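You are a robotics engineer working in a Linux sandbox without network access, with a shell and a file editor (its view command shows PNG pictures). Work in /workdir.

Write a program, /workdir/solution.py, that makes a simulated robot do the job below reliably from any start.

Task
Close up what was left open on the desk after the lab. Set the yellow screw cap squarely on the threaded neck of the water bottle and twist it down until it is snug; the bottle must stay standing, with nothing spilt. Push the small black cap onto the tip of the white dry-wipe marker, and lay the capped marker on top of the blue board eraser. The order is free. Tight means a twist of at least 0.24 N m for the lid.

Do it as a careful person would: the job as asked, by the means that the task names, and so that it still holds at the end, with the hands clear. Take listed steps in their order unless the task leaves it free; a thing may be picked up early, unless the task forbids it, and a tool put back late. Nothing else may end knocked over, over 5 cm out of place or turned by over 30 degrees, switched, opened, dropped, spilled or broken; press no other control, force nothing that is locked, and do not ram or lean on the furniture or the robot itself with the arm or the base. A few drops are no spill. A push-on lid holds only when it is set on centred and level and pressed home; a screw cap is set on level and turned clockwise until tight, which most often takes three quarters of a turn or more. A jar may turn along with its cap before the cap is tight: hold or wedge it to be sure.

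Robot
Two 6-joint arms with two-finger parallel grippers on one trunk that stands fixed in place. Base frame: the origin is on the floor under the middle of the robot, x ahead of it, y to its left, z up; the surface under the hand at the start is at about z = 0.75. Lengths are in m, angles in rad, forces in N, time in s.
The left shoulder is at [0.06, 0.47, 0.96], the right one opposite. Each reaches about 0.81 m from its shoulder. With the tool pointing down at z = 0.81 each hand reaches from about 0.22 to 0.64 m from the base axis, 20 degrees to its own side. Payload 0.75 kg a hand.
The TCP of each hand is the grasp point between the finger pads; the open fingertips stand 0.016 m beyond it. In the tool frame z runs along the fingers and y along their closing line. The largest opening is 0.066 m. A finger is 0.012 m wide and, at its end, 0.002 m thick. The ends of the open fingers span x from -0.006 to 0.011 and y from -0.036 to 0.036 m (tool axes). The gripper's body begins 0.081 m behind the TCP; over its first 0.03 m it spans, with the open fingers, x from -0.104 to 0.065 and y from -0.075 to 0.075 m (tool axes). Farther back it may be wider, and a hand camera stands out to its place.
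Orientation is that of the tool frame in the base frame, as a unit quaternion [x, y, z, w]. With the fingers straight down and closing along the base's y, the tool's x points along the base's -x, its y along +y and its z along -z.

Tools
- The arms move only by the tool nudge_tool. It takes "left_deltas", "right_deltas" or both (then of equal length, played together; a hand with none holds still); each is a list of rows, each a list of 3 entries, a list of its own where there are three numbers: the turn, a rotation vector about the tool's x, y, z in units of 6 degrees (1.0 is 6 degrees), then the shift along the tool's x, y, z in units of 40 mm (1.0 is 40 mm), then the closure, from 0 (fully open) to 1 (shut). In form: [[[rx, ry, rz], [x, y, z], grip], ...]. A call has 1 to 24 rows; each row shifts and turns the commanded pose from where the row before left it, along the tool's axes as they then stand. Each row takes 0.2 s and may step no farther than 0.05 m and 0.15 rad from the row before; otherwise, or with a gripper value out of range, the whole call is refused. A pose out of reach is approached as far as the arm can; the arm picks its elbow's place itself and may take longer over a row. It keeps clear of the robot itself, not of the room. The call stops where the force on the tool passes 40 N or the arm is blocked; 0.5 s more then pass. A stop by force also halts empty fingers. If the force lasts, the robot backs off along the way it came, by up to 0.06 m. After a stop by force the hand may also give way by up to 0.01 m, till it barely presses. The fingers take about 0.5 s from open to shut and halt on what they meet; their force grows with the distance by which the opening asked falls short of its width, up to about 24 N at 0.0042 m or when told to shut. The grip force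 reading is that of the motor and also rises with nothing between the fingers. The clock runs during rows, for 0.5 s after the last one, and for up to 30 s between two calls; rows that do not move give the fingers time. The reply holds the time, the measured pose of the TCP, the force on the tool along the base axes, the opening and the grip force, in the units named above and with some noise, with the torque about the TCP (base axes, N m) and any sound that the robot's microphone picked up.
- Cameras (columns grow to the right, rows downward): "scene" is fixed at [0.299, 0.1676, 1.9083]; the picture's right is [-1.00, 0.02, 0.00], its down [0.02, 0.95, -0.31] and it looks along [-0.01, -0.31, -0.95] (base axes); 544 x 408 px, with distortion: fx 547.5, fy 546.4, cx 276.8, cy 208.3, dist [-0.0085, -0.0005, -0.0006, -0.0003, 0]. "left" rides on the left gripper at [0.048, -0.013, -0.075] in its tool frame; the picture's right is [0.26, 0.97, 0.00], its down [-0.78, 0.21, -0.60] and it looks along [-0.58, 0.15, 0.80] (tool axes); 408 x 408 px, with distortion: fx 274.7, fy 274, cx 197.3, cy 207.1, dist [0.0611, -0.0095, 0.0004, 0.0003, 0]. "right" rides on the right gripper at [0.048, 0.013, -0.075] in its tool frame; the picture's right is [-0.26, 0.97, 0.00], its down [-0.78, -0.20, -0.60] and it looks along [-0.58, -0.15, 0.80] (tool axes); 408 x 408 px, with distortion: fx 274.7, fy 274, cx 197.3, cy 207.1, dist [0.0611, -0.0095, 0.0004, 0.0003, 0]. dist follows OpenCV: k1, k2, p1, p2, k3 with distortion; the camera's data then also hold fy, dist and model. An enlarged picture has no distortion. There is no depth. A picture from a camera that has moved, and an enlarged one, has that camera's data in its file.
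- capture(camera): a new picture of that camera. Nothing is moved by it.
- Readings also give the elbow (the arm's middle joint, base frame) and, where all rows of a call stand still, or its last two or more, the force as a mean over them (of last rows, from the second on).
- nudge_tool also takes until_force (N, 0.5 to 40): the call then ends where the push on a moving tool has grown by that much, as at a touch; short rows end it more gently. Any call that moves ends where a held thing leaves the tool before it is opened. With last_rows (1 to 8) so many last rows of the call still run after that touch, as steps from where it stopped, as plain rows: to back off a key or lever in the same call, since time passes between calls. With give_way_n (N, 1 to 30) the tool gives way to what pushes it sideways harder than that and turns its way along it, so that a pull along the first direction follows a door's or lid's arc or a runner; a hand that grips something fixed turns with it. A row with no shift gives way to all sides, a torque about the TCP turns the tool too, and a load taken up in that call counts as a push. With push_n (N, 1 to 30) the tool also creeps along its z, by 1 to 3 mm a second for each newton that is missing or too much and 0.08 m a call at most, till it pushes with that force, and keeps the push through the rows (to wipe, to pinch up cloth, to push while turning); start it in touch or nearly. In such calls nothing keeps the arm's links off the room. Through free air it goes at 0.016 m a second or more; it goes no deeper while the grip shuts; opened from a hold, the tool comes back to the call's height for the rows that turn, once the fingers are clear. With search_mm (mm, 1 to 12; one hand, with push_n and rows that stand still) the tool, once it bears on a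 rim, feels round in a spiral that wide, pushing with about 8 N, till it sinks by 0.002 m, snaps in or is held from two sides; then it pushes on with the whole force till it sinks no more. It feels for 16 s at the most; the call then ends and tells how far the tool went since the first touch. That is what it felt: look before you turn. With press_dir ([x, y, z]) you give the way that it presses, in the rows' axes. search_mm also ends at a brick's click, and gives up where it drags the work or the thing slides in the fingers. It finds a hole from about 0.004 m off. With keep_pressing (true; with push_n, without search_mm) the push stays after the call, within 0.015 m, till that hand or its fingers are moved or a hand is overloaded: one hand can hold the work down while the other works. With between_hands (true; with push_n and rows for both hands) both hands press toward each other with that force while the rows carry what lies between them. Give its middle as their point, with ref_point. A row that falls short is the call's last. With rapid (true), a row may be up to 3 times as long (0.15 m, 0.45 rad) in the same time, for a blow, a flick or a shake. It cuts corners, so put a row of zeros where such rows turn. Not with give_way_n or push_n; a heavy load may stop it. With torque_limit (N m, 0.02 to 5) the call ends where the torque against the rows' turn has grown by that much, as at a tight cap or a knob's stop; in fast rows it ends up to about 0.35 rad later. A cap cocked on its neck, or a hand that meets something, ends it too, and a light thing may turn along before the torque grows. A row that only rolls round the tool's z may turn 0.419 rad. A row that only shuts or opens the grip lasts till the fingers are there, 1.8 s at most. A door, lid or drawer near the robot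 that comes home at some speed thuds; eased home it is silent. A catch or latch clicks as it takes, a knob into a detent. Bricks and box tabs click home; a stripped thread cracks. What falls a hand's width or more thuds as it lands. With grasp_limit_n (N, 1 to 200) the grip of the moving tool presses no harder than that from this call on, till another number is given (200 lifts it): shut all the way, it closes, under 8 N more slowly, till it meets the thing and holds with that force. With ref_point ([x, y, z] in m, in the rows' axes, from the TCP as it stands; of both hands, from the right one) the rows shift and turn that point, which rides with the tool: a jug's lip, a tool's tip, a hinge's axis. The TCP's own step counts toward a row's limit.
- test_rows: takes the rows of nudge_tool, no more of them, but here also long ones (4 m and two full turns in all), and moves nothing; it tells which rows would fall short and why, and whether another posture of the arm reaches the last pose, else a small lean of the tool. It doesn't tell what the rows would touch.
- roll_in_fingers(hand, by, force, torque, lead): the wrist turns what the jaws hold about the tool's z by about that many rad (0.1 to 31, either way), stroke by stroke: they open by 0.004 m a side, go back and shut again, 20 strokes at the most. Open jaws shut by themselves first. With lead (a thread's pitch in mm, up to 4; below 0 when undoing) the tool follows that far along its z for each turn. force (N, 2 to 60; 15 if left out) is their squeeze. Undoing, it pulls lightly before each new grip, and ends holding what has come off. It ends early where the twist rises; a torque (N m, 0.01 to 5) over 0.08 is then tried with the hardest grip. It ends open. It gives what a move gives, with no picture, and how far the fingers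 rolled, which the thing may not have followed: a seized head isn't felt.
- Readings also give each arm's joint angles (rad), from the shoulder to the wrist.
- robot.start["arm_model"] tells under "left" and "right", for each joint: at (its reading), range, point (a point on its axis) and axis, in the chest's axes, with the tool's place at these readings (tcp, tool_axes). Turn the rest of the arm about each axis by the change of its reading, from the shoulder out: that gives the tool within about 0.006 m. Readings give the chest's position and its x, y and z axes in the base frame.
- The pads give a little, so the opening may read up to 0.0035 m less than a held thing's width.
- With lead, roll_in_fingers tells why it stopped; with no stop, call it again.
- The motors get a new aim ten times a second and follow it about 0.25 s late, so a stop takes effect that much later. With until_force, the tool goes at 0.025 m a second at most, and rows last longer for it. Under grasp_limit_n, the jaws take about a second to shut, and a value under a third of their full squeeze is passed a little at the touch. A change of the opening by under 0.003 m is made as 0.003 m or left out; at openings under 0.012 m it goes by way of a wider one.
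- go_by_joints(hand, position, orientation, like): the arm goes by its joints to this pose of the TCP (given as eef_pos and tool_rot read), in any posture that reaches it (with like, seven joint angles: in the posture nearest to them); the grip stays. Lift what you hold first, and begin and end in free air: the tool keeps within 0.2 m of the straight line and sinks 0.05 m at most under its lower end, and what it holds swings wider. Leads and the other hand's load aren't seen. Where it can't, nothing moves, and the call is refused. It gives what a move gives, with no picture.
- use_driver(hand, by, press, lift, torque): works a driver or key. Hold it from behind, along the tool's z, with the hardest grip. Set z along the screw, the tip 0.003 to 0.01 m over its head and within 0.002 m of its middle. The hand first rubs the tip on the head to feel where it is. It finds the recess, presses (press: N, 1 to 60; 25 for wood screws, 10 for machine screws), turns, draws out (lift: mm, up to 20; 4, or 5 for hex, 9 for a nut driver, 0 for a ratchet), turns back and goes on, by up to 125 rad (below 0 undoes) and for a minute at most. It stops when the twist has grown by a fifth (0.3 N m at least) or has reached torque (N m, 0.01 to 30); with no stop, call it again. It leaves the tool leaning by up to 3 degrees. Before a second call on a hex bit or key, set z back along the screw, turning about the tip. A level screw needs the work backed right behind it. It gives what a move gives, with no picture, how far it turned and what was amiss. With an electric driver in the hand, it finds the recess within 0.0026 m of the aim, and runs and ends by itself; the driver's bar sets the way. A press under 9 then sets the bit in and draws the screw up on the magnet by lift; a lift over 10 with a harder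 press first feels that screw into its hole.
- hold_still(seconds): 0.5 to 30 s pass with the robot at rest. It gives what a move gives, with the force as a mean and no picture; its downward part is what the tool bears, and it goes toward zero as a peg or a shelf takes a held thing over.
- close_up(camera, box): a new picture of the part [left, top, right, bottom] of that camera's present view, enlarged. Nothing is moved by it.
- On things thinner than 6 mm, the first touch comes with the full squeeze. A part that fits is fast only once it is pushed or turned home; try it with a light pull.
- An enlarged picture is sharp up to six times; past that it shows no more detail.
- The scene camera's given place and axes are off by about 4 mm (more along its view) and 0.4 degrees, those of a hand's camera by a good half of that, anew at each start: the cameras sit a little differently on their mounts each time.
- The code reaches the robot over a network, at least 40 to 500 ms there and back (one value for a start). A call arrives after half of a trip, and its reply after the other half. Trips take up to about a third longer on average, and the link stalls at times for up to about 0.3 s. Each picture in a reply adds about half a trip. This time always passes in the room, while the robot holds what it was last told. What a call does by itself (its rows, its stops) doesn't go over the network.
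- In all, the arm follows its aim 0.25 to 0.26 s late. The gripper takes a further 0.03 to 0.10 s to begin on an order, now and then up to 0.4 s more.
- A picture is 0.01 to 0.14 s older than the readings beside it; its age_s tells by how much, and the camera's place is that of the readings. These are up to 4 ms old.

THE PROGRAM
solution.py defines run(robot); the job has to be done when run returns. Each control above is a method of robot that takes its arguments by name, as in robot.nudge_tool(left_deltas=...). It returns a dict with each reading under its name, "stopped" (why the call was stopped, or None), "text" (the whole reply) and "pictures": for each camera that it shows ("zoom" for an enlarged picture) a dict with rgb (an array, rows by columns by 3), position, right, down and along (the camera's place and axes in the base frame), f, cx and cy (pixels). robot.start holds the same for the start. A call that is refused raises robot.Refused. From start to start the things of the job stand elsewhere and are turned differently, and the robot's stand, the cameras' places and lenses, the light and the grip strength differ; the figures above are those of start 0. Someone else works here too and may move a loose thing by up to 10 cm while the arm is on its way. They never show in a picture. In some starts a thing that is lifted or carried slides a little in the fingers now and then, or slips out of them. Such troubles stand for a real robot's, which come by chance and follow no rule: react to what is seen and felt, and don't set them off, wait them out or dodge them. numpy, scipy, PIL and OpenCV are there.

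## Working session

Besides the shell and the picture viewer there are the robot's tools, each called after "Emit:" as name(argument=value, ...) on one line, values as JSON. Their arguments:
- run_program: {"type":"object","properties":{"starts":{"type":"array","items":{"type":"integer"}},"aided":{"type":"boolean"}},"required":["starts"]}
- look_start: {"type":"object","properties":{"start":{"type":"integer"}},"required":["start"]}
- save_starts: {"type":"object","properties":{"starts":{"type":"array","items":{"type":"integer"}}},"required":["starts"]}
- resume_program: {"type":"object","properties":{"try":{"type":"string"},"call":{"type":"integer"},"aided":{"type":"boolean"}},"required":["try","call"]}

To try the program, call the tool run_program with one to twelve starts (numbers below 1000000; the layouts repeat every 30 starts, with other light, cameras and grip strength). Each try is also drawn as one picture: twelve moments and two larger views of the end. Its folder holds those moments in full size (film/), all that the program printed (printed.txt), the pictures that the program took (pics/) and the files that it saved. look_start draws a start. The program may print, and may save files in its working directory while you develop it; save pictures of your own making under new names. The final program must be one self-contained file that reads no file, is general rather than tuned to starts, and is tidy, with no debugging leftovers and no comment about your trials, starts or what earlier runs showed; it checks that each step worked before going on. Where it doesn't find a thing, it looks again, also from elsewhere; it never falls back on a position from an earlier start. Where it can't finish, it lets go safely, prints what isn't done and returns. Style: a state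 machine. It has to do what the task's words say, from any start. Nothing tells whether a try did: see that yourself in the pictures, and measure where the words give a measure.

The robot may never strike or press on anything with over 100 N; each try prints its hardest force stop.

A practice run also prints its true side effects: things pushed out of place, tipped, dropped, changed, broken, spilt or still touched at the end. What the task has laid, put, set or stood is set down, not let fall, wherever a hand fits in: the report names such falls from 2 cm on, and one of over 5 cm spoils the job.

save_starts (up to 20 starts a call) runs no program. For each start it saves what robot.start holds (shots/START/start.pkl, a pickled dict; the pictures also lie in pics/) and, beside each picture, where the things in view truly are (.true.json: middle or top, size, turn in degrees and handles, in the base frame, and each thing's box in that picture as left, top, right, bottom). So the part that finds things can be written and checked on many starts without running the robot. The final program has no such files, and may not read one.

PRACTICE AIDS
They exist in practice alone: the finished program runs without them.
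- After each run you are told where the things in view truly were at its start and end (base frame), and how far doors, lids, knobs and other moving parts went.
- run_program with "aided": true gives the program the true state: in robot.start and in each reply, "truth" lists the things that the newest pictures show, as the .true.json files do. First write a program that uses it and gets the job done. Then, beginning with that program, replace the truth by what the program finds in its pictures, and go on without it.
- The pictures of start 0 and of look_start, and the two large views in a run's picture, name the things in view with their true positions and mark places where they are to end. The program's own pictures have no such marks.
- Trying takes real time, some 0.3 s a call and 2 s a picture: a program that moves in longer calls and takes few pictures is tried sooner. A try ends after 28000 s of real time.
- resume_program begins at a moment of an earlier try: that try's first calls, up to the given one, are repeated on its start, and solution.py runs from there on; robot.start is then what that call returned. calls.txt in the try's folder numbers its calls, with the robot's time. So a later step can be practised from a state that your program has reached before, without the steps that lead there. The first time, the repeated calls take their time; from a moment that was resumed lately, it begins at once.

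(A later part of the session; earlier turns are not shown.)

```bash
cd /workdir; cat src/c_arm.py src/d_things.py
```

```text
# ---------------------------------------------------------------------- arms

FULL_OPENING = 0.066
POSE_WEIGHT = np.diag([1, 1, 1, 0.07, 0.07, 0.07])
FINGERTIP = 0.016
CAMERA_SEAT = {
    "left": Pose([0.048, -0.013, -0.075], [[0.2566, -0.7762, -0.5759], [0.9665, 0.2061, 0.1529],
                                           [0.0, -0.5958, 0.8031]]),
    "right": Pose([0.048, 0.013, -0.075], [[-0.2566, -0.7762, -0.5759], [0.9665, -0.2061, -0.1529],
                                           [0.0, -0.5958, 0.8031]]),
}
FINGER = np.array([(-72, -20, 22, 5, 26), (-46, -28, 33, 5, 26), (-10, -9, 17, 2, 13), (16, -1.3, 8.8, 0, 2)]) * MM
HAND_BOXES = np.array([(-22, 20, -75, 75, -96, -72), (20, 64, -25, 25, -90, -66), (-35, 20, -25, 25, -130, -95),
                       (-104, -40, -25, 25, -135, -98), (-24, 24, -30, 30, -200, -130)]) * MM


def finger_shape(side, opening):
    """Points on one finger in the tool frame, from its sections (z, x from, x to, y from, y to)."""
    points = []
    for z in np.r_[-72, -59, -46, -34, -22, -10, -1, 8, 16] * MM:
        x0, x1, y0, y1 = (np.interp(z, FINGER[:, 0], FINGER[:, k]) for k in range(1, 5))
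        points += [[x, side * (opening / 2 + y), z] for x in np.linspace(x0, x1, 4) for y in (y0, y1)]
    return np.array(points)


@lru_cache(maxsize=None)
def hand_shape(opening_mm):
    """Points on the hand; the room that each needs beside things, and above what it works on."""
    points = [finger_shape(side, opening_mm * MM) for side in (-1, 1)]
    for limits in HAND_BOXES.reshape(-1, 3, 2):
        steps = [np.linspace(low, high, int((high - low) / 0.016) + 2) for low, high in limits]
        grid = np.stack(np.meshgrid(*steps), -1).reshape(-1, 3)
        points.append(grid[np.any(np.isclose(grid, limits[:, 0]) | np.isclose(grid, limits[:, 1]), 1)])
    points = np.vstack(points)
    height = FINGERTIP - points[:, 2]
    return points, np.interp(height, [0, 0.08], [3 * MM, 8 * MM]), np.interp(height, [0, 0.08], [MM, 8 * MM])


class ArmModel:
    """Learns from located pictures where the tool truly is for given joint readings.

    The unknowns are the frame's shift and turn, the joints' zero errors, their sag under the
    arm's weight, and a small error of the tool frame.
    """

    SPREAD = np.r_[[0.008] * 3, [0.008] * 3, [0.015] * 3, [0.04] * 3, 0.002, 0.002, 0.02, 0.02,
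                   [0.001] * 3, [0.005] * 3]
    NOISE = np.diag(np.r_[[0.35 * MM] * 3, [0.1 * DEG] * 3] ** 2)

    def __init__(self, shoulder):
        self.shoulder = shoulder
        self.x, self.covariance = np.zeros(len(self.SPREAD)), np.diag(self.SPREAD ** 2)
        self.last_q, self.last_rest = np.zeros(6), np.zeros(6)

    def smooth(self, q, x):
        tool, points, axes = chain(self.shoulder, q)
        masses = np.array([(points[1] + points[2]) / 2, (points[2] + points[3]) / 2,
                           points[3] + 0.08 * tool.axis])
        true_q = q + x[6:12]
        for joint, first, give in zip((1, 2, 3, 4), (0, 1, 2, 2), x[12:16]):
            lever = (masses[first:] - points[joint]).sum(0)
            true_q[joint] += give * 8.0 * (lever[0] * axes[joint, 1] - lever[1] * axes[joint, 0])
        pose = chain(self.shoulder, true_q)[0] @ Pose(x[16:19], turn(x[19:22]))
        middle, frame_turn = np.array([0.4, -0.2, DESK_Z]), turn(x[3:6])
        return Pose(middle + x[:3] + frame_turn @ (pose.p - middle), frame_turn @ pose.R)

    def tool(self, q):
        rest = self.last_rest * np.exp(-np.sum((q - self.last_q) ** 2) / 0.6 ** 2)
        return self.smooth(q, self.x).moved(rest[:3], rest[3:])

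    def joints(self, tool):
        """The joint readings at which the tool truly stands at this pose, or None."""
        q = joints_for(self.shoulder, tool)
        if q is None:
            return None
        for _ in range(6):
            gap = self.tool(q).gap_to(tool)
            if np.abs(gap).max() < 1e-4:
                break
            q = q + damped_step(jacobian(self.shoulder, q), gap, 0.004)
        return q

    def learn(self, q, tool, covariance):
        """Takes in a measured tool pose, unless it contradicts all that is known."""
        expected = self.smooth(q, self.x)
        slopes = np.array([expected.gap_to(self.smooth(q, self.x + 1e-4 * e)) / 1e-4
                           for e in np.eye(len(self.x))]).T
        spread = slopes @ self.covariance @ slopes.T + self.NOISE + covariance
        surprise = expected.gap_to(tool)
        if surprise @ np.linalg.solve(spread + 60 * self.NOISE, surprise) > 40:
            return False
        gain = self.covariance @ slopes.T @ np.linalg.inv(spread)
        self.x = self.x + gain @ surprise
        self.covariance = self.covariance - gain @ slopes @ self.covariance
        rest = self.smooth(q, self.x).gap_to(tool)
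        self.last_q, self.last_rest = q, 4 * self.NOISE @ np.linalg.solve(4 * self.NOISE + covariance, rest)
        return True


def damped_step(slopes, gap, damping):
    weight = np.r_[1, 1, 1, 0.2, 0.2, 0.2]
    a = slopes * weight[:, None]
    return np.linalg.solve(a.T @ a + damping ** 2 * np.eye(6), a.T @ (gap * weight))


class Arm:
    """One arm, moved in true coordinates, with its joints' friction made up for."""

    LEAD = np.array([[-2, -33, -6, -1, -6, -4], [2, 3, 2, 4, 2, 3]]) * 1e-3
    STIFFNESS = np.array([100.0, 280.0, 240.0, 15.0, 37.0, 10.0])

    def __init__(self, robot, side, desk):
        self.robot, self.side, self.desk = robot, side, desk
        start, model = robot.start, robot.start["arm_model"][side]
        self.shoulder = np.array(start["chest position"]).round(2) + model["point"][1]
        self.signs = np.ones(6) if model["axis"][0][2] > 0 else np.array([-1, 1, 1, -1, 1, -1.0])
        self.model = ArmModel(self.shoulder)
        self.camera = CAMERA_SEAT[side]
        self.lead = self.LEAD.copy()
        self.closure, self.seated, self.sightings = 0.0, False, []
        self.weight, self.heard = 0.0, ""
        self.read(start)
        self.command = self.q.copy()
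        self.sent = chain(self.shoulder, self.q)[0]
        self.load = np.zeros(6)

    def read(self, reply):
        self.reply = reply
        self.heard += str(reply.get("heard", ""))
        degrees = np.round(np.array(reply[self.side + "_joint angles"])[[0, 1, 3, 4, 5, 6]] / DEG, 1)
        rough = degrees * DEG * self.signs
        self.measured = Pose(reply[self.side + "_eef_pos"],
                             Rotation.from_quat(reply[self.side + "_tool_rot"]).as_matrix())
        trust = np.r_[[6.0] * 3, [0.55] * 3]
        slopes = jacobian(self.shoulder, rough) * trust[:, None]
        gap = chain(self.shoulder, rough)[0].gap_to(self.measured) * trust
        self.q = rough + np.linalg.solve(slopes.T @ slopes + np.eye(6), slopes.T @ gap)
        self.opening = reply[self.side + "_width"]
        self.force = np.array(reply[self.side + "_force"])
        self.twist = -np.dot(reply[self.side + "_wrist_torque"], self.measured.axis)

    @property
    def pose(self):
        return self.model.tool(self.q)

    def reset_command(self):
        self.command, self.sent, self.load = self.q.copy(), self.measured, np.zeros(6)

    def rows_to(self, commands):
        rows = []
        for q in commands:
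            goal = chain(self.shoulder, q)[0]
            gap = self.sent.gap_to(goal)
            count = int(max(np.linalg.norm(gap[:3]) / 0.048, np.linalg.norm(gap[3:]) / 0.145)) + 1
            for left in range(count, 0, -1):
                following = self.sent.toward(goal, 1 / left)
                step = self.sent.inverse() @ following
                rows.append([(turn_of(step.R) / (6 * DEG)).tolist(), (step.p / 0.04).tolist(), self.closure])
                self.sent = following
            self.command = q
        return rows

    def still(self, count):
        return [[[0, 0, 0], [0, 0, 0], self.closure]] * count

    def play(self, rows, **options):
        for first in range(0, len(rows), 24):
            reply = self.robot.nudge_tool(**{self.side + "_deltas": rows[first:first + 24]}, **options)
            self.read(reply)
            if reply["stopped"] or "out of reach" in reply["text"]:
                self.reset_command()
                raise Setback(f"the {self.side} arm was stopped: {reply['stopped'] or 'out of reach'}")

    def strain(self, q, push):
        """How far the joints give when the tool bears down with so many newtons."""
        return -jacobian(self.shoulder, q)[2] * (push - self.weight) / self.STIFFNESS

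    def follow(self, path):
        """Moves through joint angles in free air, and learns the shoulder's friction on the way."""
        offset = np.clip(self.command - self.q - self.load, *self.lead)
        previous, commands = self.q, []
        for q in path:
            moves = np.abs(q - previous) > 1.5e-3
            offset = np.where(moves, np.where(q > previous, self.lead[1], self.lead[0]), offset)
            previous, self.load = np.where(moves, q, previous), self.strain(q, 0)
            commands.append(q + offset + self.load)
        last_step = path[-1][1] - (path[-2] if len(path) > 1 else self.q)[1]
        self.play(self.rows_to(commands) + self.still(1))
        if abs(last_step) > 4e-3 and not self.weight:
            way = int(last_step > 0)
            seen = np.clip(self.command[1] - self.q[1] - self.LEAD[way, 1], -0.015, 0.015) + self.LEAD[way, 1]
            self.lead[way, 1] += 0.4 * (seen - self.lead[way, 1])

    def joints(self, tool):
        q = self.model.joints(tool)
        if q is None or np.any(q < JOINT_LOW + 0.02) or np.any(q > JOINT_HIGH - 0.02):
            raise Setback(f"the {self.side} arm cannot reach a pose")
        return q

    def move(self, goal, step=0.02):
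        """Moves straight to a tool pose."""
        start = self.pose
        count = int(np.linalg.norm(start.gap_to(goal) * [1, 1, 1, 0.25, 0.25, 0.25]) / step) + 1
        self.follow([self.joints(start.toward(goal, (index + 1) / count)) for index in range(count)])

    def dip(self, depth):
        """Lowers the tool by the shoulder alone, which disturbs its place least."""
        command = self.command.copy()
        command[1] = self.q[1] - depth / jacobian(self.shoulder, self.q)[2, 1] + self.lead[1, 1] + self.load[1]
        self.play(self.rows_to([(self.command + command) / 2, command]) + self.still(1))

    def bear(self, goal, push):
        """Bears down with about so many newtons, at any height, and steers toward the rest of the goal."""
        q = self.joints(goal.moved(UP * (self.pose.p[2] - goal.p[2])))
        load = self.strain(q, push)
        command = self.command + 0.6 * (q - self.q) + load - self.load
        command[1], command[5], self.load = self.q[1] + self.lead[1, 1] + load[1], q[5], load
        self.play(self.rows_to([(self.command + command) / 2, command]) + self.still(2))

    def relax(self):
        """Takes the strain out of the joints, so that the hand stays where it is when it lets go."""
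        self.load = np.zeros(6)
        self.play(self.rows_to([self.q + self.lead.mean(0)]) + self.still(1))

    def settle(self, goal, within, weight=POSE_WEIGHT, tries=12):
        """Trims the pose until its weighted gap to the goal is within so much."""
        for attempt in range(tries):
            gap = weight @ self.pose.gap_to(goal)
            if np.linalg.norm(gap) < within * (1 + attempt / tries):
                return True
            slopes = weight @ jacobian(self.shoulder, self.q)
            offset = self.command[1] - self.q[1] - self.load[1]
            for reluctance in (0.02, 0.25):
                damping = np.diag([0.02, reluctance, 0.02, 0.01, 0.01, 0.01]) ** 2
                step = np.linalg.solve(slopes.T @ slopes + damping, slopes.T @ gap)
                slack = self.lead[int(step[1] > 0), 1] - offset
                if abs(slack) < 0.015:
                    break
            else:
                step[1] = step[1] + slack / 0.7 if abs(step[1]) > 1.5e-3 else 0
            self.play(self.rows_to([self.command + 0.7 * step]) + self.still(1))
        return False

    def hover(self, goal, height, within, point=(0, 0, 0), tries=12):
        """Comes to rest about so far above the goal, where a dip takes this point of the tool to its place."""
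        arc = jacobian(self.shoulder, self.joints(goal))[:, 1]
        arc = arc / arc[2]
        weight = POSE_WEIGHT @ lever(goal.R @ point) @ (np.eye(6) - np.outer(arc, np.eye(6)[2]))
        above = goal.moved(height * arc[:3], height * arc[3:])
        for attempt in range(tries):
            gap = self.pose.gap_to(above)
            if attempt == 0 or not -4 * MM < gap[2] < height - 1.5 * MM:
                self.move(above, 0.005)
                continue
            if np.linalg.norm(weight @ gap) < within * (1 + attempt / tries):
                return True
            slopes = np.vstack([weight, 0.07 * np.eye(6)[2]]) @ jacobian(self.shoulder, self.q) * [1, 0, 1, 1, 1, 1]
            step = np.linalg.solve(slopes.T @ slopes + 0.01 ** 2 * np.eye(6), slopes.T @ np.r_[weight @ gap, 0.07 * gap[2]])
            command = self.command + 0.7 * step
            command[1] = self.q[1] + self.lead[:, 1].mean() + self.load[1]
            self.play(self.rows_to([command]) + self.still(1))
        return False

    def grip(self, opening, limit=200):
        closure = float(np.clip(1 - opening / FULL_OPENING, 0, 1))
        if closure != self.closure:
            self.closure = closure
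            self.play(self.still(3), grasp_limit_n=limit)

    def picture(self, around=None, width=None):
        """A picture of this hand's camera, placed by the model; enlarged around a point if given."""
        whole = self.robot.start["pictures"][self.side]
        size = np.array(whole["rgb"].shape[1::-1])
        box, camera = np.r_[0, 0, size], self.pose @ self.camera
        if around is not None:
            x, y, z = camera.local(around)
            half = np.clip(whole["f"] * width / 2 / max(z, 0.02), size[0] / 12, size[0] / 2)
            middle = np.clip(np.array([x, y]) / max(z, 0.02) * whole["f"] + [whole["cx"], whole["cy"]],
                             half, size - half)
            box = np.r_[middle - half, middle + half]
        view = View(self.robot.close_up(camera=self.side, box=[int(v) for v in box])["pictures"]["zoom"])
        view.pose = camera
        return view

    def hide_fingers(self, view):
        tool = view.pose @ self.camera.inverse()
        for side in (-1, 1):
            view.hide(tool.place(finger_shape(side, self.opening)), int(1 + view.K[0, 0] / 200))

    def look(self, around=None, width=None):
        """Takes a picture. A whole picture also finds the hand's true pose on the desk map."""
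        view = self.picture(around, width)
        if around is None and not self.seated and self.opening > FULL_OPENING - MM:
            self.seat_camera(view)
        self.hide_fingers(view)
        if around is None:
            covariance = self.desk.locate(view)
            view.located = covariance is not None and self.take_in(self.q, view.pose, covariance)
            if view.located:
                self.sightings.append((self.q, view.pose, covariance))
            else:
                view.pose = self.pose @ self.camera
        return view

    def take_in(self, q, camera, covariance):
        tool = camera @ self.camera.inverse()
        carry = lever(tool.p - camera.p)
        return self.model.learn(q, tool, carry @ covariance @ carry.T)

    def seat_camera(self, view):
        """Finds how the camera truly sits on the hand, from the open fingertips in its picture."""
        view.pose = self.camera
        far = np.sign(-self.camera.p[1])
        parts = []
        for side, (inner, outer) in ((far, (-4.6, 13.9)), (-far, (-2.5, 14.9))):
            corners = [(-1.2, 16), (8.8, 16), (outer, 0), (inner, 0)]
            body = np.array([[x * MM, side * self.opening / 2, z * MM] for x, z in corners])
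            parts.append(Outline(body, black_edge, 0.12, lambda points, eye: points[:, 2] > 2 * MM))
        fit = fit_outline([view], parts, lambda x: Pose(x[:3], turn(x[3:])),
                          np.r_[[4 * MM] * 3, [0.1 * DEG] * 3], 7 * MM)
        if fit.holds(0.9, 0.85):
            self.camera, self.seated = fit.pose.inverse() @ self.camera, True
            self.model = ArmModel(self.shoulder)
            for sighting in self.sightings:
                self.take_in(*sighting)
        view.pose = self.pose @ self.camera

    def bulk(self, q, tool, opening):
        """Points on the hand and forearm, with the room that each needs beside things and above the desk."""
        points, beside, above = hand_shape(round(opening / MM))
        elbow = self.shoulder + rot_z(q[0]) @ rot_y(q[1]) @ UPPER_ARM
        forearm = np.linspace(tool.p - HAND * tool.axis, elbow, 10)
        return np.vstack([tool.place(points), forearm]), np.r_[beside, [0.05] * 10], np.r_[above, [0.05] * 10]


# -------------------------------------------------------------------- things

def between(low, high):
    return lambda points, eye: (points[:, 2] >= low * MM - 1e-6) & (points[:, 2] <= high * MM + 1e-6)


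def facing(points, eye):
    return points[:, :2] @ unit(eye[:2]) > -2 * MM


def box(x, y, low, high):
    return np.array([[a * x, b * y, z] for a in (-1, 1) for b in (-1, 1) for z in (low, high)]) * MM


class Shape:
    """A thing's bulk, as (radius, z) pairs in millimetres, and the parts whose outlines show.

    With `stretch` it is not round but drawn out along x by so much to either side.
    """

    def __init__(self, profile, parts, stretch=0):
        self.radii, self.heights = np.array(profile, float).T * MM
        self.parts, self.stretch = parts, stretch * MM
        self.radius, self.length = self.radii[0], self.heights[-1]
        levels = np.linspace(0, self.length, int(self.length / 0.012) + 2)
        self.points = np.vstack([ring(np.interp(z, self.heights, self.radii), z, 12) for z in levels])
        if stretch:
            self.points = box(stretch + profile[0][0], profile[0][0], 0, profile[-1][1])

    def gap(self, points):
        """The distance of points, in the thing's own frame, from its bulk; below 0 inside."""
        x, y, z = np.abs(points[:, 0]), np.abs(points[:, 1]), points[:, 2]
        across = np.maximum(x - self.stretch, y) if self.stretch else np.hypot(x, y)
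        return corner_gap(across - np.interp(z, self.heights, self.radii), np.maximum(-z, z - self.length))


def corner_gap(a, b):
    return np.hypot(np.maximum(a, 0), np.maximum(b, 0)) + np.minimum(np.maximum(a, b), 0)


NECK_TOP, LID_SEAT = 0.213, 0.204
NIB_TOP, NOSE_TOP, CAP_SEAT = 0.123, 0.111, 0.1
LID_BODY, CAP_BODY = turned((15.7, 0), (15.35, 11.2), (14, 12.7)), turned((9.5, 0), (9.5, 34))
COLLAR = Outline(turned((15.4, 198.2), (16, 199.2), (15.4, 200.2)), yellow_edge, 0.12, facing)
BARREL = [Outline(turned((8, 0), (8.5, 3), (8.5, 21)), white_edge, 0.15, between(0, 20)),
          Outline(turned((8.7, 20), (8.7, 83)), white_edge, 0.15, between(21, 82)),
          Border(8.7, 83, -1, black_edge, 0.2)]
NOSE = [Border(8.6, 92, 1, black_edge, 0.2), Outline(turned((8.5, 92), (8.5, 100)), white_edge, 0.15, between(93, 99)),
        Outline(turned((6, 101), (5.5, 113)), white_edge, 0.15, between(103, 112))]

LID = Shape([(15.7, 0), (15.7, 13)], [Outline(LID_BODY, yellow_edge, 0.12)])
CAP = Shape([(9.5, 0), (11, 8), (11, 34)], [Outline(CAP_BODY, black_edge, 0.12)])
BOTTLE = Shape([(32, 0), (32, 125), (27, 147), (14, 186), (16, 199), (14, 202), (14, 213)], [COLLAR])
CLOSED_BOTTLE = Shape([(32, 0), (32, 125), (27, 147), (14, 186), (16, 199), (16, 218)],
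                      [Outline(LID_BODY + LID_SEAT * UP, yellow_edge, 0.12, between(208, 220)), COLLAR])
MARKER = Shape([(8.5, 0), (8.5, 99), (5.6, 101), (5.6, 113), (2.5, 123)], BARREL + NOSE)
CAPPED_MARKER = Shape([(8.5, 0), (8.5, 99), (11, 108), (11, 134)],
                      BARREL + NOSE[:1] + [Outline(CAP_BODY + CAP_SEAT * UP, black_edge, 0.12, between(103, 135))])
ERASER = Shape([(22.5, 0), (22.5, 28)], [Outline(np.vstack([box(55, 22.5, 0, 8), box(53, 21.5, 8, 25),
                                                            box(51, 19, 25, 28)]), black_edge, 0.15)], 32.5)


class Thing:
    """A thing of the job; its pose has the origin in its foot and z along its axis."""

    def __init__(self, name, shape, least_merit):
        self.name, self.shape, self.least_merit = name, shape, least_merit
        self.pose = None

    def find(self, views, *shapes):
        """Takes the pose and the shape that match the views best; the pose is None if none does."""
        matches = [(self.least_merit, self.shape, None)]
        for shape in shapes or [self.shape]:
            for score, guess in guesses(shape, views) + [(0.6, self.pose)] * (self.pose is not None):
                fit = fit_resting(views, shape, guess, 5 * MM)
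                matches.append((score * fit.agreed, shape, fit.pose))
        _, self.shape, self.pose = max(matches, key=lambda match: match[0])

    def gap(self, points):
        return self.shape.gap(self.pose.local(points))

    @property
    def middle(self):
        return self.pose.place(UP * self.shape.length / 2)

    @property
    def upright(self):
        return self.pose.axis[2] > 0.9


def without(view, things):
    """The view, with these things marked as hiding what lies behind them."""
    view = copy.copy(view)
    for thing in things:
        view.hide(thing.pose.place(thing.shape.points), 2)
    return view


def standing(shape, spot, angle=0.0):
    return Pose([spot[0], spot[1], DESK_Z], rot_z(angle))


def lying(shape, spot, angle, level=DESK_Z):
    """The pose on its side, with the middle over `spot` and the axis toward `angle`."""
    middle = np.array([spot[0], spot[1], level + shape.radius])
    return Pose(middle - heading(angle) * shape.length / 2, frame(heading(angle), UP))


def fit_resting(views, shape, guess, search):
    """Fits a thing that may have been shifted and turned on what it rests on."""
    middle = guess.place(UP * shape.length / 2)
    round_top = abs(guess.axis[2]) > 0.9 and not shape.stretch

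    def pose_of(x):
        return Pose(middle + [x[0], x[1], 0], rot_z(x[2])) @ Pose(guess.p - middle, guess.R)

    return fit_outline(views, shape.parts, pose_of, np.array([search, search, 1e-4 if round_top else 0.1]), search)


# ------------------------------------------------------------ finding things

def is_yellow(rgb, wood):
    r, g, b = channels(rgb)
    return ((g - (r + b) / 2 - 2 * np.maximum(g - r, 0)) / (r + 20) - 0.025) / 0.06


def is_blue(rgb, wood):
    r, _, b = channels(rgb)
    return ((b - r) / (r + b + 30) - 0.08) / 0.08


def is_black(rgb, wood):
    return (0.55 - channels(rgb).max(0) / wood[0]) / 0.15


def is_white(rgb, wood):
    return (whiteness(rgb) - whiteness(wood) - 0.25) / 0.2


class Grid:
    """A grid over the part of the desk that the right hand works on."""

    CELL, ORIGIN, SIZE = 2 * MM, np.array([0.14, -0.56]), (290, 360)
    TO_METRES = np.array([[CELL, 0, ORIGIN[0]], [0, CELL, ORIGIN[1]], [0, 0, 1]])

    @classmethod
    def votes(cls, views, colour, z):
        """For each cell at this height, the share of the views that see the colour there."""
        total, weight = 0.0, 0.2
        for view in views:
            layers = np.dstack([np.clip(colour(view.rgb, view.wood), 0, 1) * ~view.hidden, ~view.hidden])
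            seen = cv2.warpPerspective(layers.astype(np.float32), view.homography(z) @ cls.TO_METRES, cls.SIZE,
                                       flags=cv2.INTER_LINEAR | cv2.WARP_INVERSE_MAP)
            total, weight = total + seen[..., 0], weight + seen[..., 1]
        return total / weight

    @classmethod
    def read(cls, values, points):
        cells = np.round((np.atleast_2d(points)[:, :2] - cls.ORIGIN) / cls.CELL).astype(int)
        column, row = np.clip(cells, 0, np.array(cls.SIZE) - 1).T
        return values[row, column]

    @classmethod
    def points(cls, z):
        """The cells' middles, row by row."""
        x, y = np.meshgrid(np.arange(cls.SIZE[0]), np.arange(cls.SIZE[1]))
        return np.stack([x.ravel(), y.ravel(), np.zeros(x.size)], -1) * cls.CELL + np.r_[cls.ORIGIN, z]

    @classmethod
    def peaks(cls, votes, length, width, hole=0, count=3):
        """The best places and angles for a patch of this size (mm); round if it has no length."""
        span = int(max(length, width) / 2 * MM / cls.CELL) + 8
        x, y = np.meshgrid(*[np.arange(-span, span + 1) * cls.CELL / MM] * 2)
        angles = np.arange(0, np.pi, np.pi / 24) if length else [0.0]
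        scores = []
        for a in angles:
            u, v = np.abs(x * np.cos(a) + y * np.sin(a)), np.abs(y * np.cos(a) - x * np.sin(a))
            out = np.maximum(u - length / 2, v - width / 2) if length else np.hypot(x, y) - width / 2
            inside, around = (out < 0) & (np.hypot(x, y) >= hole / 2), (out > 4) & (out < 11)
            scores.append(cv2.filter2D(votes, -1, inside / inside.sum() - around / around.sum()))
        best, which = np.max(scores, 0), np.argmax(scores, 0)
        for _ in range(count):
            row, column = np.unravel_index(best.argmax(), best.shape)
            if best[row, column] < 0.15:
                return
            yield best[row, column], cls.ORIGIN + cls.CELL * np.array([column, row]), angles[which[row, column]]
            cv2.circle(best, (int(column), int(row)), span, 0, -1)


def coverage(views, colour, points):
    """The share of the points' images that have the colour."""
    shares = [np.clip(colour(view.colours(points), view.wood), 0, 1)[view.shows(points)] for view in views]
    return np.concatenate(shares).sum() / max(1, sum(map(len, shares)))


def darkness(views, marker, z):
    """How much darker than its barrel a marker's side looks at this place along its axis."""
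    contrasts = []
    for view in views:
        side = 7.5 * MM * unit(flat(marker.local(view.pose.p)))
        spot, barrel = (marker.place(np.outer(places, UP) + side)
                        for places in ([z - MM, z, z + MM], np.linspace(0.01, 0.078, 12)))
        if view.shows(spot).all():
            bright = np.max(lightness(view.colours(barrel))[view.shows(barrel)], initial=lightness(view.wood))
            contrasts.append(bright - lightness(view.colours(spot)).mean())
    return np.mean(contrasts) if contrasts else 0.0


def band_contrast(views, marker):
    """How well a marker's black band, with white to both sides, is where this pose has it."""
    band, *beside = (darkness(views, marker, z) for z in (0.0875, 0.079, 0.096))
    return band - max(beside)


def guesses(shape, views):
    """Poses at which the views show the colour of a thing with this shape in its size, each with a score."""
    length, width = shape.length / MM, 2 * shape.radius / MM

    def peaks(colour, height, *patch):
        return Grid.peaks(Grid.votes(views, colour, DESK_Z + height * MM), *patch)

    def upright(*sought):
        return [(score, standing(shape, spot, angle)) for score, spot, angle in peaks(*sought)]

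    if shape is ERASER:
        return upright(is_blue, 22, 106, 43)
    if shape is BOTTLE:
        return upright(is_yellow, 199, 0, 33, 25)
    if shape is CLOSED_BOTTLE:
        return upright(is_yellow, 211, 0, 32)
    if shape in (LID, CAP):
        colour = is_yellow if shape is LID else is_black
        return upright(colour, length / 2, 0, width) + [
            (score, lying(shape, spot, angle)) for score, spot, angle in peaks(colour, width / 2, length, width)]
    found = upright(is_white, 100, 0, width) if shape is MARKER else upright(is_black, 122, 0, 19)
    for level in (DESK_Z, DESK_Z + ERASER.length):
        for score, spot, angle in peaks(is_white, (level - DESK_Z) / MM + width / 2, 83, width):
            for way in (angle, angle + np.pi):
                pose = lying(shape, spot + heading(way)[:2] * (shape.length / 2 - 0.0415), way, level)
                band = max(band_contrast(views, pose.moved(slip * MM * pose.axis)) for slip in (-4, -2, 0, 2, 4))
                found.append((score * np.clip(0.3 + band, 0.2, 1), pose))
    return found


def clip_direction(view, cap):
    """The direction in which the clip's end, which looks like the cap's top, stands out from an upright cap."""
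    top, inner, outer = (np.log(view.colours(cap.place(turned(circle))) + 15)
                         for circle in ((6, 34), (10.6, 33), (11.4, 33)))
    unlike = sum(np.linalg.norm(colours - np.median(top, 0), axis=1) for colours in (inner, outer))
    unlike = unlike + np.roll(unlike, 1) + np.roll(unlike, -1)
    return cap.R @ ring(1, 0)[np.argmin(unlike)]
```

```bash
cd /workdir; cat src/e_plan.py src/f_job.py
```

```text
# ------------------------------------------------------------------ planning

PADS = np.array([3.5, 0.0, 11.0]) * MM
BACK_OFF = 0.04


def hold(angle, spot, depth):
    """A thing's pose in the tool frame: its axis at `angle` from the fingers', the pads `spot` along it."""
    axes = rot_y(angle)
    return Pose([PADS[0], 0, depth] - spot * axes[:, 2], axes)


def top_hold(tips):
    """A hold from straight above, with the fingertips so high over the thing's foot."""
    return hold(np.pi, tips, FINGERTIP)


def side_holds(shape, degrees, spots):
    """Holds across a round thing that keep the fingertips off the desk while it lies."""
    reach = min(shape.radius, 9.5 * MM) - 2 * MM
    return [hold(a, spot, FINGERTIP - (reach - 5 * MM * abs(np.cos(a))) / abs(np.sin(a)))
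            for a in np.array(degrees) * DEG for spot in spots]


def width_in(shape, held):
    """How wide the thing is between the pads."""
    return 2 * np.interp(held.local(PADS)[2], shape.heights, shape.radii)


def opening_for(shape, held):
    return min(width_in(shape, held) + 0.016, FULL_OPENING)


def lift_for(shape):
    return 0.014 if shape in (BOTTLE, CLOSED_BOTTLE) else 0.045


def tool_for(pose, held, closing):
    """The tool pose that has a round thing at `pose`, with the fingers closing about along `closing`."""
    return Pose(pose.p, frame(pose.axis, closing)) @ Pose(held.p, frame(held.axis, [0, 1, 0])).inverse()


def tools_for(pose, held):
    if abs(pose.axis[2]) > 0.9:
        lines = [heading(a) for a in np.arange(0, 2 * np.pi, np.pi / 12)]
    else:
        lines = [pose.R[:, 0], -pose.R[:, 0]]
    return [tool for tool in (tool_for(pose, held, line) for line in lines) if tool.axis[2] < -0.1]


def backed(tool, distance=BACK_OFF):
    return tool.moved(-distance * tool.axis)


def raised(tool, distance):
    return tool.moved(distance * UP)


Grasp = namedtuple("Grasp", "held tool ease")
Transfer = namedtuple("Transfer", "thing grasp goal tool support")


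class Room:
    """What stands where, and which poses and ways of the arms keep clear of it."""

    def __init__(self, things):
        self.things = things
        self.bare = None
        self.other_arm = None
        self.patience = 0
        self.random = np.random.default_rng(0)

    @contextmanager
    def supposing(self, thing, pose):
        actual, thing.pose = thing.pose, pose
        try:
            yield
        finally:
            thing.pose = actual

    def mind(self, arm, tool):
        """Takes the arm that does not move, at this tool pose, as an obstacle."""
        points = arm.bulk(joints_for(arm.shoulder, tool), tool, FULL_OPENING)[0]
        skin = points[-10:, None] + 0.04 * np.vstack([np.eye(3), -np.eye(3)])
        self.other_arm = cKDTree(np.vstack([points, skin.reshape(-1, 3)]))

    def placed(self):
        return [thing for thing in self.things if thing.pose is not None]

    def unblocked(self, view, thing, support=None):
        """The view, with the other things marked that stand in front of this one."""
        def distance(other):
            return np.linalg.norm(other.middle - view.pose.p)

        return without(view, [other for other in self.placed()
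                              if other is not support and distance(other) < distance(thing)])

    def map_bare_desk(self, views):
        """Notes for each place how far the bare desk top reaches around it; the job's things don't count."""
        bare = Grid.votes(views, lambda rgb, wood: is_wood(rgb), DESK_Z) > 0.4
        for thing in self.placed():
            bare |= (thing.gap(Grid.points(DESK_Z + 5 * MM)) < 0.012).reshape(bare.shape)
        bare = shrink(grow(bare, 7), 7)
        self.bare = cv2.distanceTransform(bare.astype(np.uint8), cv2.DIST_L2, 5) * Grid.CELL

    def spots(self, thing, needed, ample, near):
        """Places on the desk with `needed` room around them; roomy ones (up to `ample`) and near ones first."""
        points = Grid.points(DESK_Z + 5 * MM).reshape(*Grid.SIZE[::-1], 3)[::8, ::8].reshape(-1, 3)
        with self.supposing(thing, None):
            room = np.minimum(Grid.read(self.bare, points), self.gap(points, arms=False))
        merit = np.minimum(room, ample) - 0.1 * np.linalg.norm(near[:2] - points[:, :2], axis=1)
        return [points[k] for k in np.argsort(-merit) if room[k] >= needed]

    def gap(self, points, support=None, arms=True):
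        """The distance of points from the things, the robot's platform, and the rim of the working space."""
        x, y, z = points.T
        gaps = [corner_gap(x - 0.184, z - 0.835), corner_gap(y + 0.495, z - 0.94),
                np.minimum(0.67 - x - y, 1.14 - x + y) / np.sqrt(2)]
        gaps += [thing.gap(points) for thing in self.placed() if thing is not support]
        if arms and self.other_arm is not None:
            gaps.append(self.other_arm.query(points, distance_upper_bound=0.09)[0] - 0.012)
        return np.min(gaps, 0)

    @staticmethod
    def posture(arm, tool):
        """Joint angles for a tool pose if the arm takes it with ease, else None."""
        q = joints_for(arm.shoulder, tool)
        if q is None or np.any(q < JOINT_LOW + 0.14) or np.any(q > JOINT_HIGH - 0.14):
            return None
        return q if q[2] > 0.86 and q[4] > 0.26 and abs(q[3]) < 2.45 else None

    def clearance(self, arm, tool, opening, load=None, support=None, q=None):
        """How much more room than needed the arm and its load (points in the tool frame) have."""
        q = self.posture(arm, tool) if q is None else q
        if q is None:
            return -1.0
        points, beside, above = arm.bulk(q, tool, opening)
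        low = points[:, 2] - DESK_Z if support is None else np.minimum(points[:, 2] - DESK_Z, support.gap(points))
        spare, headroom = np.min(self.gap(points, support) - beside), np.min(low - above)
        if load is not None:
            carried = tool.place(load)
            spare = min(spare, np.min(self.gap(carried, support)) - 5 * MM)
            headroom = min(headroom, carried[:, 2].min() - DESK_Z + 3 * MM)
            if Grid.read(self.bare, carried.mean(0))[0] <= 0:
                headroom = min(headroom, -2 * MM)
        return spare if headroom >= 0 else min(spare, headroom)

    def ease(self, arm, thing, held, tool, support=None):
        """How well the hand can take the thing, or leave it, at this tool pose; None if it cannot."""
        q, opening = self.posture(arm, tool), opening_for(thing.shape, held)
        if q is None:
            return None
        with self.supposing(thing, tool @ held):
            if any(self.clearance(arm, backed(tool, d), opening, None, support) < 0 for d in (0, 0.02, BACK_OFF)):
                return None
        with self.supposing(thing, None):
            spare = min(self.clearance(arm, raised(tool, d), opening, held.place(thing.shape.points), support)
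                        for d in (0, lift_for(thing.shape)))
        if spare < 0:
            return None
        return min(spare, 0.02) / 0.02 + min(q[4], 0.7) + min(q[2], 1.1) - 0.1 * abs(q[3]) - 0.03 * abs(q[5])

    def grasps(self, arm, thing, holds, support=None, allowed=None):
        """The ways to take a thing while the hand's camera looks down on it, the easiest first."""
        found = []
        for rank, held in enumerate(holds):
            for tool in tools_for(thing.pose, held):
                if (tool @ arm.camera).axis[2] < -0.3 and (allowed is None or allowed(tool)):
                    ease = self.ease(arm, thing, held, tool, support)
                    if ease is not None:
                        found.append(Grasp(held, tool, ease - 0.03 * rank))
        return sorted(found, key=lambda grasp: -grasp.ease)

    def transfer(self, arm, thing, grasps, goals, support=None, then=None):
        """A way to move the thing to the first of the goals from which `then` is possible; or None."""
        lift = lift_for(thing.shape)
        for goal in goals if grasps else []:
            self.patience -= 1
            if self.patience < 0:
                break
            options = []
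            for grasp, tool in self.pairings(thing, grasps, goal):
                ease = self.ease(arm, thing, grasp.held, tool, support)
                if ease is not None:
                    options.append((grasp.ease + ease - 0.1 * effort(arm, grasp.tool, tool), grasp, tool))
            with self.supposing(thing, goal):
                if not options or (then is not None and not then()):
                    continue
            for _, grasp, tool in sorted(options, key=lambda option: -option[0])[:3]:
                with self.supposing(thing, None):
                    if self.route(arm, raised(grasp.tool, lift), raised(tool, lift), width_in(thing.shape, grasp.held),
                                  grasp.held.place(thing.shape.points), 120):
                        return Transfer(thing, grasp, goal, tool, support)
        return None

    @staticmethod
    def pairings(thing, grasps, goal):
        """Grasps, each with a tool pose that has the thing at the goal. The bottle is never turned."""
        if thing.shape in (BOTTLE, CLOSED_BOTTLE):
            return [(grasp, grasp.tool.moved(goal.p - thing.pose.p)) for grasp in grasps[:6]]
        return [(grasp, tool) for grasp in grasps[:14] for tool in tools_for(goal, grasp.held)]

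    def is_clear(self, arm, legs, start, goal, opening, load):
        """Whether a way is clear; the margin grows with the distance from its ends."""
        poses = [pose for leg in legs for pose in leg]
        slack = min(0.0, self.clearance(arm, start, opening, load, q=joints_for(arm.shoulder, start)))
        for index in self.random.permutation(len(poses)):
            pose = poses[index]
            q = joints_for(arm.shoulder, pose)
            if q is None or q[2] < 0.78 or q[4] < 0.2 or np.any(q < JOINT_LOW + 0.1) or np.any(q > JOINT_HIGH - 0.1):
                return False
            gone, left = (np.linalg.norm(pose.gap_to(end) * [1, 1, 1, 0.1, 0.1, 0.1]) for end in (start, goal))
            if self.clearance(arm, pose, opening, load, q=q) < min(8 * MM, 0.2 * left, 0.2 * gone + slack) - 1e-4:
                return False
        return True

    def detours(self, arm, start, goal, tries):
        """Lists of waypoints, from plain and low ones to wide and high ones."""
        direct = leg_between(arm, start, goal)
        top = max(start.p[2], goal.p[2])
        yield []
        for attempt in range(tries if direct else 0):
            wide, high = 0.03 + 0.002 * min(attempt, 50), 0.003 * max(0, min(attempt - 40, 100))
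            if attempt % 4 == 0 and top + high > min(start.p[2], goal.p[2]) + 0.02:
                points = [raised(end, top + high - end.p[2]) for end in (start, goal)]
                points = [pose.moved(flat(arm.shoulder - pose.p) * self.random.uniform(0, wide)) for pose in points]
            else:
                picks = sorted(self.random.integers(len(direct), size=1 + attempt % 2))
                points = [direct[k].moved(flat(self.random.normal(0, wide, 3)) + UP * self.random.uniform(
                    0, top + high - direct[k].p[2] + 1e-6), UP * self.random.normal(0, 6 * wide)) for k in picks]
            yield points

    def route(self, arm, start, goal, opening, load=None, tries=400):
        """A clear way between two tool poses as a list of legs, or None."""
        for points in self.detours(arm, start, goal, tries):
            stops = [start, *points, goal]
            legs = [leg_between(arm, first, second) for first, second in zip(stops, stops[1:])]
            if all(legs) and self.is_clear(arm, legs, start, goal, opening, load):
                return legs
        return None


def effort(arm, first, second):
    return np.abs(joints_for(arm.shoulder, first) - joints_for(arm.shoulder, second)).sum()


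def leg_between(arm, first, second):
    """Tool poses on a straight line, turned as they are when the joints go evenly."""
    q0, q1 = joints_for(arm.shoulder, first), joints_for(arm.shoulder, second)
    if q0 is None or q1 is None:
        return []
    count = int(max(np.linalg.norm(second.p - first.p) / 0.025, np.linalg.norm(q1 - q0) / 0.13)) + 1
    return [Pose(first.p + t * (second.p - first.p), chain(arm.shoulder, q0 + t * (q1 - q0))[0].R)
            for t in np.arange(1, count + 1) / count]


# -------------------------------------------------------------------- skills

RIGHT_ASIDE = Pose([0.3, -0.6, 1.2], pointing(-30 * DEG))
LEFT_ASIDE = Pose([0.2, 0.3, 1.15], pointing(0))
LOOKOUTS = [[Pose(p, pointing(yaw * DEG, lean * DEG)) for *p, yaw, lean in poses] for poses in (
    [(0.27, -0.33, 1.12, 20, -15), (0.42, -0.34, 1.09, 120, -15), (0.38, -0.22, 1.08, 45, -8),
     (0.25, -0.18, 1.12, -40, -15)],
    [(0.24, -0.38, 1.17, 60, -10), (0.33, -0.4, 1.15, 0, -10), (0.43, -0.2, 1.06, -30, -10),
     (0.33, -0.14, 1.08, -90, -15)])]
BOTTLE_WEIGHT = 4.0


def centred(held):
    """The hold after the closing fingers have drawn the thing into their middle."""
    axis, spot = unit(held.axis * [1, 0, 1]), held.local(PADS)[2]
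    return Pose((held.p + spot * held.axis) * [1, 0, 1] - spot * axis, frame(axis, [0, 1, 0]))


class Hands:
    """Looking at things, taking them and setting them down."""

    def __init__(self, robot):
        self.robot, self.desk = robot, DeskMap()
        self.right, self.left = Arm(robot, "right", self.desk), Arm(robot, "left", self.desk)
        self.bottle = Thing("bottle", BOTTLE, 0.06)
        self.eraser = Thing("eraser", ERASER, 0.2)
        self.lid = Thing("screw cap", LID, 0.25)
        self.marker = Thing("marker", MARKER, 0.3)
        self.cap = Thing("marker cap", CAP, 0.45)
        self.room = Room([self.bottle, self.eraser, self.lid, self.marker, self.cap])
        self.views = []
        self.carried = self.held = self.grip_width = self.taken_from = None

    def map_desk(self):
        """Takes the desk's grain from enlarged pictures of the scene camera."""
        whole = View(self.robot.start["pictures"]["scene"])
        corners = whole.project([[x, y, DESK_Z] for x, y in (
            (0.17, -0.17), (0.51, 0.15), (0.78, -0.12), (0.5, -0.45), (0.17, -0.5))])
        size = np.array(whole.size)
        low, high, tile = np.maximum(corners.min(0), 0), np.minimum(corners.max(0), size), size / 3
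        lefts, tops = (np.clip(np.linspace(a, b - t, int(np.ceil((b - a) / (t - 8)))), 0, s - t)
                       for a, b, t, s in zip(low, high, tile, size))
        for left in lefts:
            for top in tops:
                box = [int(v) for v in (left, top, left + tile[0], top + tile[1])]
                self.desk.add(View(self.robot.close_up(camera="scene", box=box)["pictures"]["zoom"]))

    def look_around(self):
        """Finds all things from above, from further places if one is missing."""
        self.views = []
        for lookouts in LOOKOUTS:
            for lookout in lookouts:
                self.travel(self.right, lookout)
                self.right.grip(FULL_OPENING)
                self.views.append(self.right.look())
            self.find_things()
            if not self.missing():
                break
        self.room.map_bare_desk([without(view, self.room.placed()) for view in self.views])

    def find_things(self):
        bottle, marker, views = self.bottle, self.marker, self.views
        bottle.find(views, CLOSED_BOTTLE)
        if bottle.pose is None or coverage(views, is_yellow, bottle.pose.place(turned((6, 216)))) < 0.6:
            bottle.find(views, BOTTLE)
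        views = [without(view, [] if bottle.pose is None else [bottle]) for view in views]
        self.eraser.find(views)
        marker.find(views, MARKER, CAPPED_MARKER)
        if marker.pose is not None:
            marker.shape = CAPPED_MARKER if darkness(views, marker.pose, 0.107) > 0.65 else MARKER
        for loose, is_off in ((self.lid, bottle.shape is BOTTLE), (self.cap, marker.shape is MARKER)):
            if is_off:
                loose.find(views)
            else:
                loose.pose = None

    def missing(self):
        put_on = {self.lid: self.bottle.shape is CLOSED_BOTTLE, self.cap: self.marker.shape is CAPPED_MARKER}
        return [thing for thing in self.room.things if thing.pose is None and not put_on.get(thing)]

    def travel(self, arm, goal):
        other = self.left if arm is self.right else self.right
        load = self.held.place(self.carried.shape.points) if arm is self.right and self.carried else None
        self.room.mind(other, other.pose)
        legs = self.room.route(arm, arm.pose, goal, arm.opening, load)
        if legs is None:
            raise Setback(f"no clear way for the {arm.side} arm")
        for leg in legs:
            arm.follow([arm.joints(pose) for pose in leg])

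    def close_view(self, shape, pose, margin):
        points = pose.place(np.vstack([part.body for part in shape.parts]))
        middle = (points.min(0) + points.max(0)) / 2
        return self.right.look(middle, 2 * (np.linalg.norm(points - middle, axis=1).max() + margin))

    def sight(self, thing, support=None, search=8 * MM):
        """Measures where a thing stands, close to where it is thought to be; gives the picture."""
        self.right.look()
        view = self.room.unblocked(self.close_view(thing.shape, thing.pose, search + 4 * MM), thing, support)
        if self.carried:
            view.hide((self.right.pose @ self.held).place(self.carried.shape.points), 6)
        fit = fit_resting([view], thing.shape, thing.pose, search)
        is_lying_marker = thing is self.marker and not thing.upright
        if not fit.holds(0.25, 0.42) or (is_lying_marker and band_contrast([view], fit.pose) < 0.25):
            raise Setback(f"the {thing.name} is not where it was")
        thing.pose = fit.pose
        return view

    def examine(self, thing, support=None):
        """Goes to a place above a thing and looks whether it stands as it should."""
        arm, top = self.right, thing.pose.place(thing.shape.points)[:, 2].max()
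        for height in (0.07, 0.15, 0.25):
            above = flat(thing.middle) + (top + height) * UP
            tools = [Pose(above - 0.04 * heading(yaw), pointing(yaw)) for yaw in np.arange(0, 2 * np.pi, np.pi / 6)]
            tools = [tool for tool in tools if self.room.clearance(arm, tool, FULL_OPENING) > 8 * MM]
            if tools:
                self.travel(arm, min(tools, key=lambda tool: effort(arm, arm.pose, tool)))
                break
        return self.sight(thing, support)

    def still_holds(self):
        return abs(self.right.opening - self.grip_width) < 4 * MM

    def check_hold(self):
        if not self.still_holds():
            raise Setback(f"the {self.carried.name} has slipped out of the fingers")

    def sight_in_hand(self):
        """Measures how the carried thing sits in the fingers; tells whether it could be made out."""
        self.check_hold()
        shape, held, tool = self.carried.shape, self.held, self.right.pose
        view = self.close_view(shape, tool @ held, 8 * MM)

        def pose_of(x):
            return tool @ Pose(PADS + x[:3], turn(x[3:])) @ Pose(held.p - PADS, held.R)

        tilts = [1e-4] * 3 if self.carried is self.bottle else [0.01, 0.06, 0.01]
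        fit = fit_outline([view], shape.parts, pose_of, np.r_[0.002, 0.0007, 0.002, tilts], 5 * MM)
        if fit.holds(0.25, 0.5):
            self.held = tool.inverse() @ fit.pose
        return fit.holds(0.25, 0.5)

    def close_on(self, arm, thing, grasp, limit=200):
        """Brings the open fingers the last way around a thing and shuts them."""
        tool = tool_for(thing.pose, grasp.held, grasp.tool.R[:, 1])
        arm.move(backed(tool, 4 * MM), 0.01)
        arm.settle(tool, 0.7 * MM)
        arm.grip(0, limit)
        if not -6 * MM < arm.opening - width_in(thing.shape, grasp.held) < 4 * MM:
            raise Setback(f"the fingers did not close on the {thing.name} as expected")

    def seize(self, thing, grasp, support=None):
        """Takes hold of a thing with the right hand, looking at it on the way."""
        arm, opening = self.right, opening_for(thing.shape, grasp.held)
        for distance in (0.1, BACK_OFF):
            stop = backed(tool_for(thing.pose, grasp.held, grasp.tool.R[:, 1]), distance)
            if distance == BACK_OFF or self.room.clearance(arm, stop, opening) > 4 * MM:
                arm.grip(opening)
                self.travel(arm, stop)
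                self.sight(thing, support)
        self.close_on(arm, thing, grasp)
        self.carried, self.held, self.grip_width = thing, centred(arm.pose.inverse() @ thing.pose), arm.opening
        self.taken_from, thing.pose = thing.pose, None

    def take(self, thing, grasp, support=None):
        arm = self.right
        self.seize(thing, grasp, support)
        arm.weight = BOTTLE_WEIGHT if thing is self.bottle else 0.0
        arm.move(raised(arm.pose, lift_for(thing.shape)), 0.01)
        self.check_hold()
        self.sight_in_hand()

    def let_go(self):
        """Opens the fingers and draws them back."""
        arm, shape = self.right, self.carried.shape
        self.carried, arm.weight = None, 0.0
        arm.grip(opening_for(shape, self.held))
        arm.move(backed(arm.pose), 0.01)

    def sight_past_load(self, support, over):
        """Looks at a support from beside the tool pose `over` it, where the carried thing would hide it."""
        arm, load = self.right, self.held.place(self.carried.shape.points)
        stops = [over.moved(aside * support.pose.R[:, 1] + height * UP)
                 for height in (0.01, 0.06, 0.15) for aside in (0.05, -0.05)]
        stops = [stop for stop in stops if self.room.clearance(arm, stop, arm.opening, load) > 5 * MM]
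        for stop in sorted(stops[:2], key=lambda stop: effort(arm, arm.pose, stop)):
            self.travel(arm, stop)
            with suppress(Setback):
                return self.sight(support)
        if stops:
            raise Setback(f"the {support.name} is not where it was")

    def put(self, goal, closing, support=None):
        """Carries the thing to a goal pose, on the desk or on a support, and sets it down there."""
        arm, thing, lift = self.right, self.carried, lift_for(self.carried.shape)
        if support is not None:
            on_support = support.pose.inverse() @ goal
            self.sight_past_load(support, raised(tool_for(goal, self.held, closing), lift))
            goal = support.pose @ on_support
        self.travel(arm, raised(tool_for(goal, self.held, closing), lift))
        arm.look()
        self.sight_in_hand()
        tool = tool_for(goal, self.held, closing)
        if self.room.clearance(arm, tool, arm.opening, None, support, arm.joints(tool)) < -4 * MM:
            raise Setback(f"the {thing.name} has slid too far in the fingers")
        arm.hover(tool, 4 * MM, 0.8 * MM, self.held.p if goal.axis[2] > 0.9 else PADS)
        for _ in range(3):
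            if arm.pose.p[2] > tool.p[2]:
                arm.dip(arm.pose.p[2] - tool.p[2] + MM)
        self.check_hold()
        thing.pose = Pose(goal.p + flat((arm.pose @ self.held).p - goal.p), goal.R)
        self.let_go()

    def put_back(self):
        """Sets the carried thing down where it was taken, or at the nearest place where the hand can."""
        arm, thing, origin = self.right, self.carried, self.taken_from
        goals = [origin]
        for spot in self.room.spots(thing, thing.shape.length / 2 + 0.02, 0, arm.pose.p)[:40:2]:
            goals += ([lying(thing.shape, spot, a) for a in np.arange(0, 2 * np.pi, np.pi / 4)]
                      if thing is self.marker else [Pose(origin.p + flat(spot - origin.p), origin.R)])
        for goal in goals:
            tools = [tool for tool in tools_for(goal, self.held) if self.room.ease(arm, thing, self.held, tool) is not None]
            if tools:
                return self.put(goal, min(tools, key=lambda tool: effort(arm, arm.pose, tool)).R[:, 1])
        self.put(origin, arm.pose.R[:, 1])

    def height_over(self, base):
        return (self.right.pose @ self.held).p[2] - base.pose.p[2]

    def mate(self, base, closing, top, rim):
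        """Lowers the carried cap over its base, again and again until it sinks past the rim."""
        arm = self.right

        def tool_at(height, aside=0.0):
            return tool_for(base.pose.moved(UP * height + aside), self.held, closing)

        self.travel(arm, tool_at(top + 0.03))
        self.sight(base)
        for attempt in range(20):
            if attempt % 5 == 0:
                arm.move(tool_at(top + 0.012), 0.006)
                if not self.sight_in_hand():
                    raise Setback(f"the {self.carried.name} sits badly in the fingers")
                self.sight(base, search=4 * MM)
                if top > rim:
                    arm.hover(tool_at(top), 4 * MM, MM, self.held.p)
            aside = heading(2.4 * attempt) * 0.7 * MM * (attempt % 5 > 1)
            arm.hover(tool_at(rim - MM, aside), 5 * MM, 0.45 * MM, self.held.p)
            for least in (1.0, 2.5):
                arm.dip(self.height_over(base) - rim + 5.5 * MM)
                self.check_hold()
                if self.height_over(base) < rim - 2.5 * MM:
                    return
                if self.height_over(base) > rim - least * MM:
                    break
        raise Setback(f"the {self.carried.name} did not go onto the {base.name}")
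```

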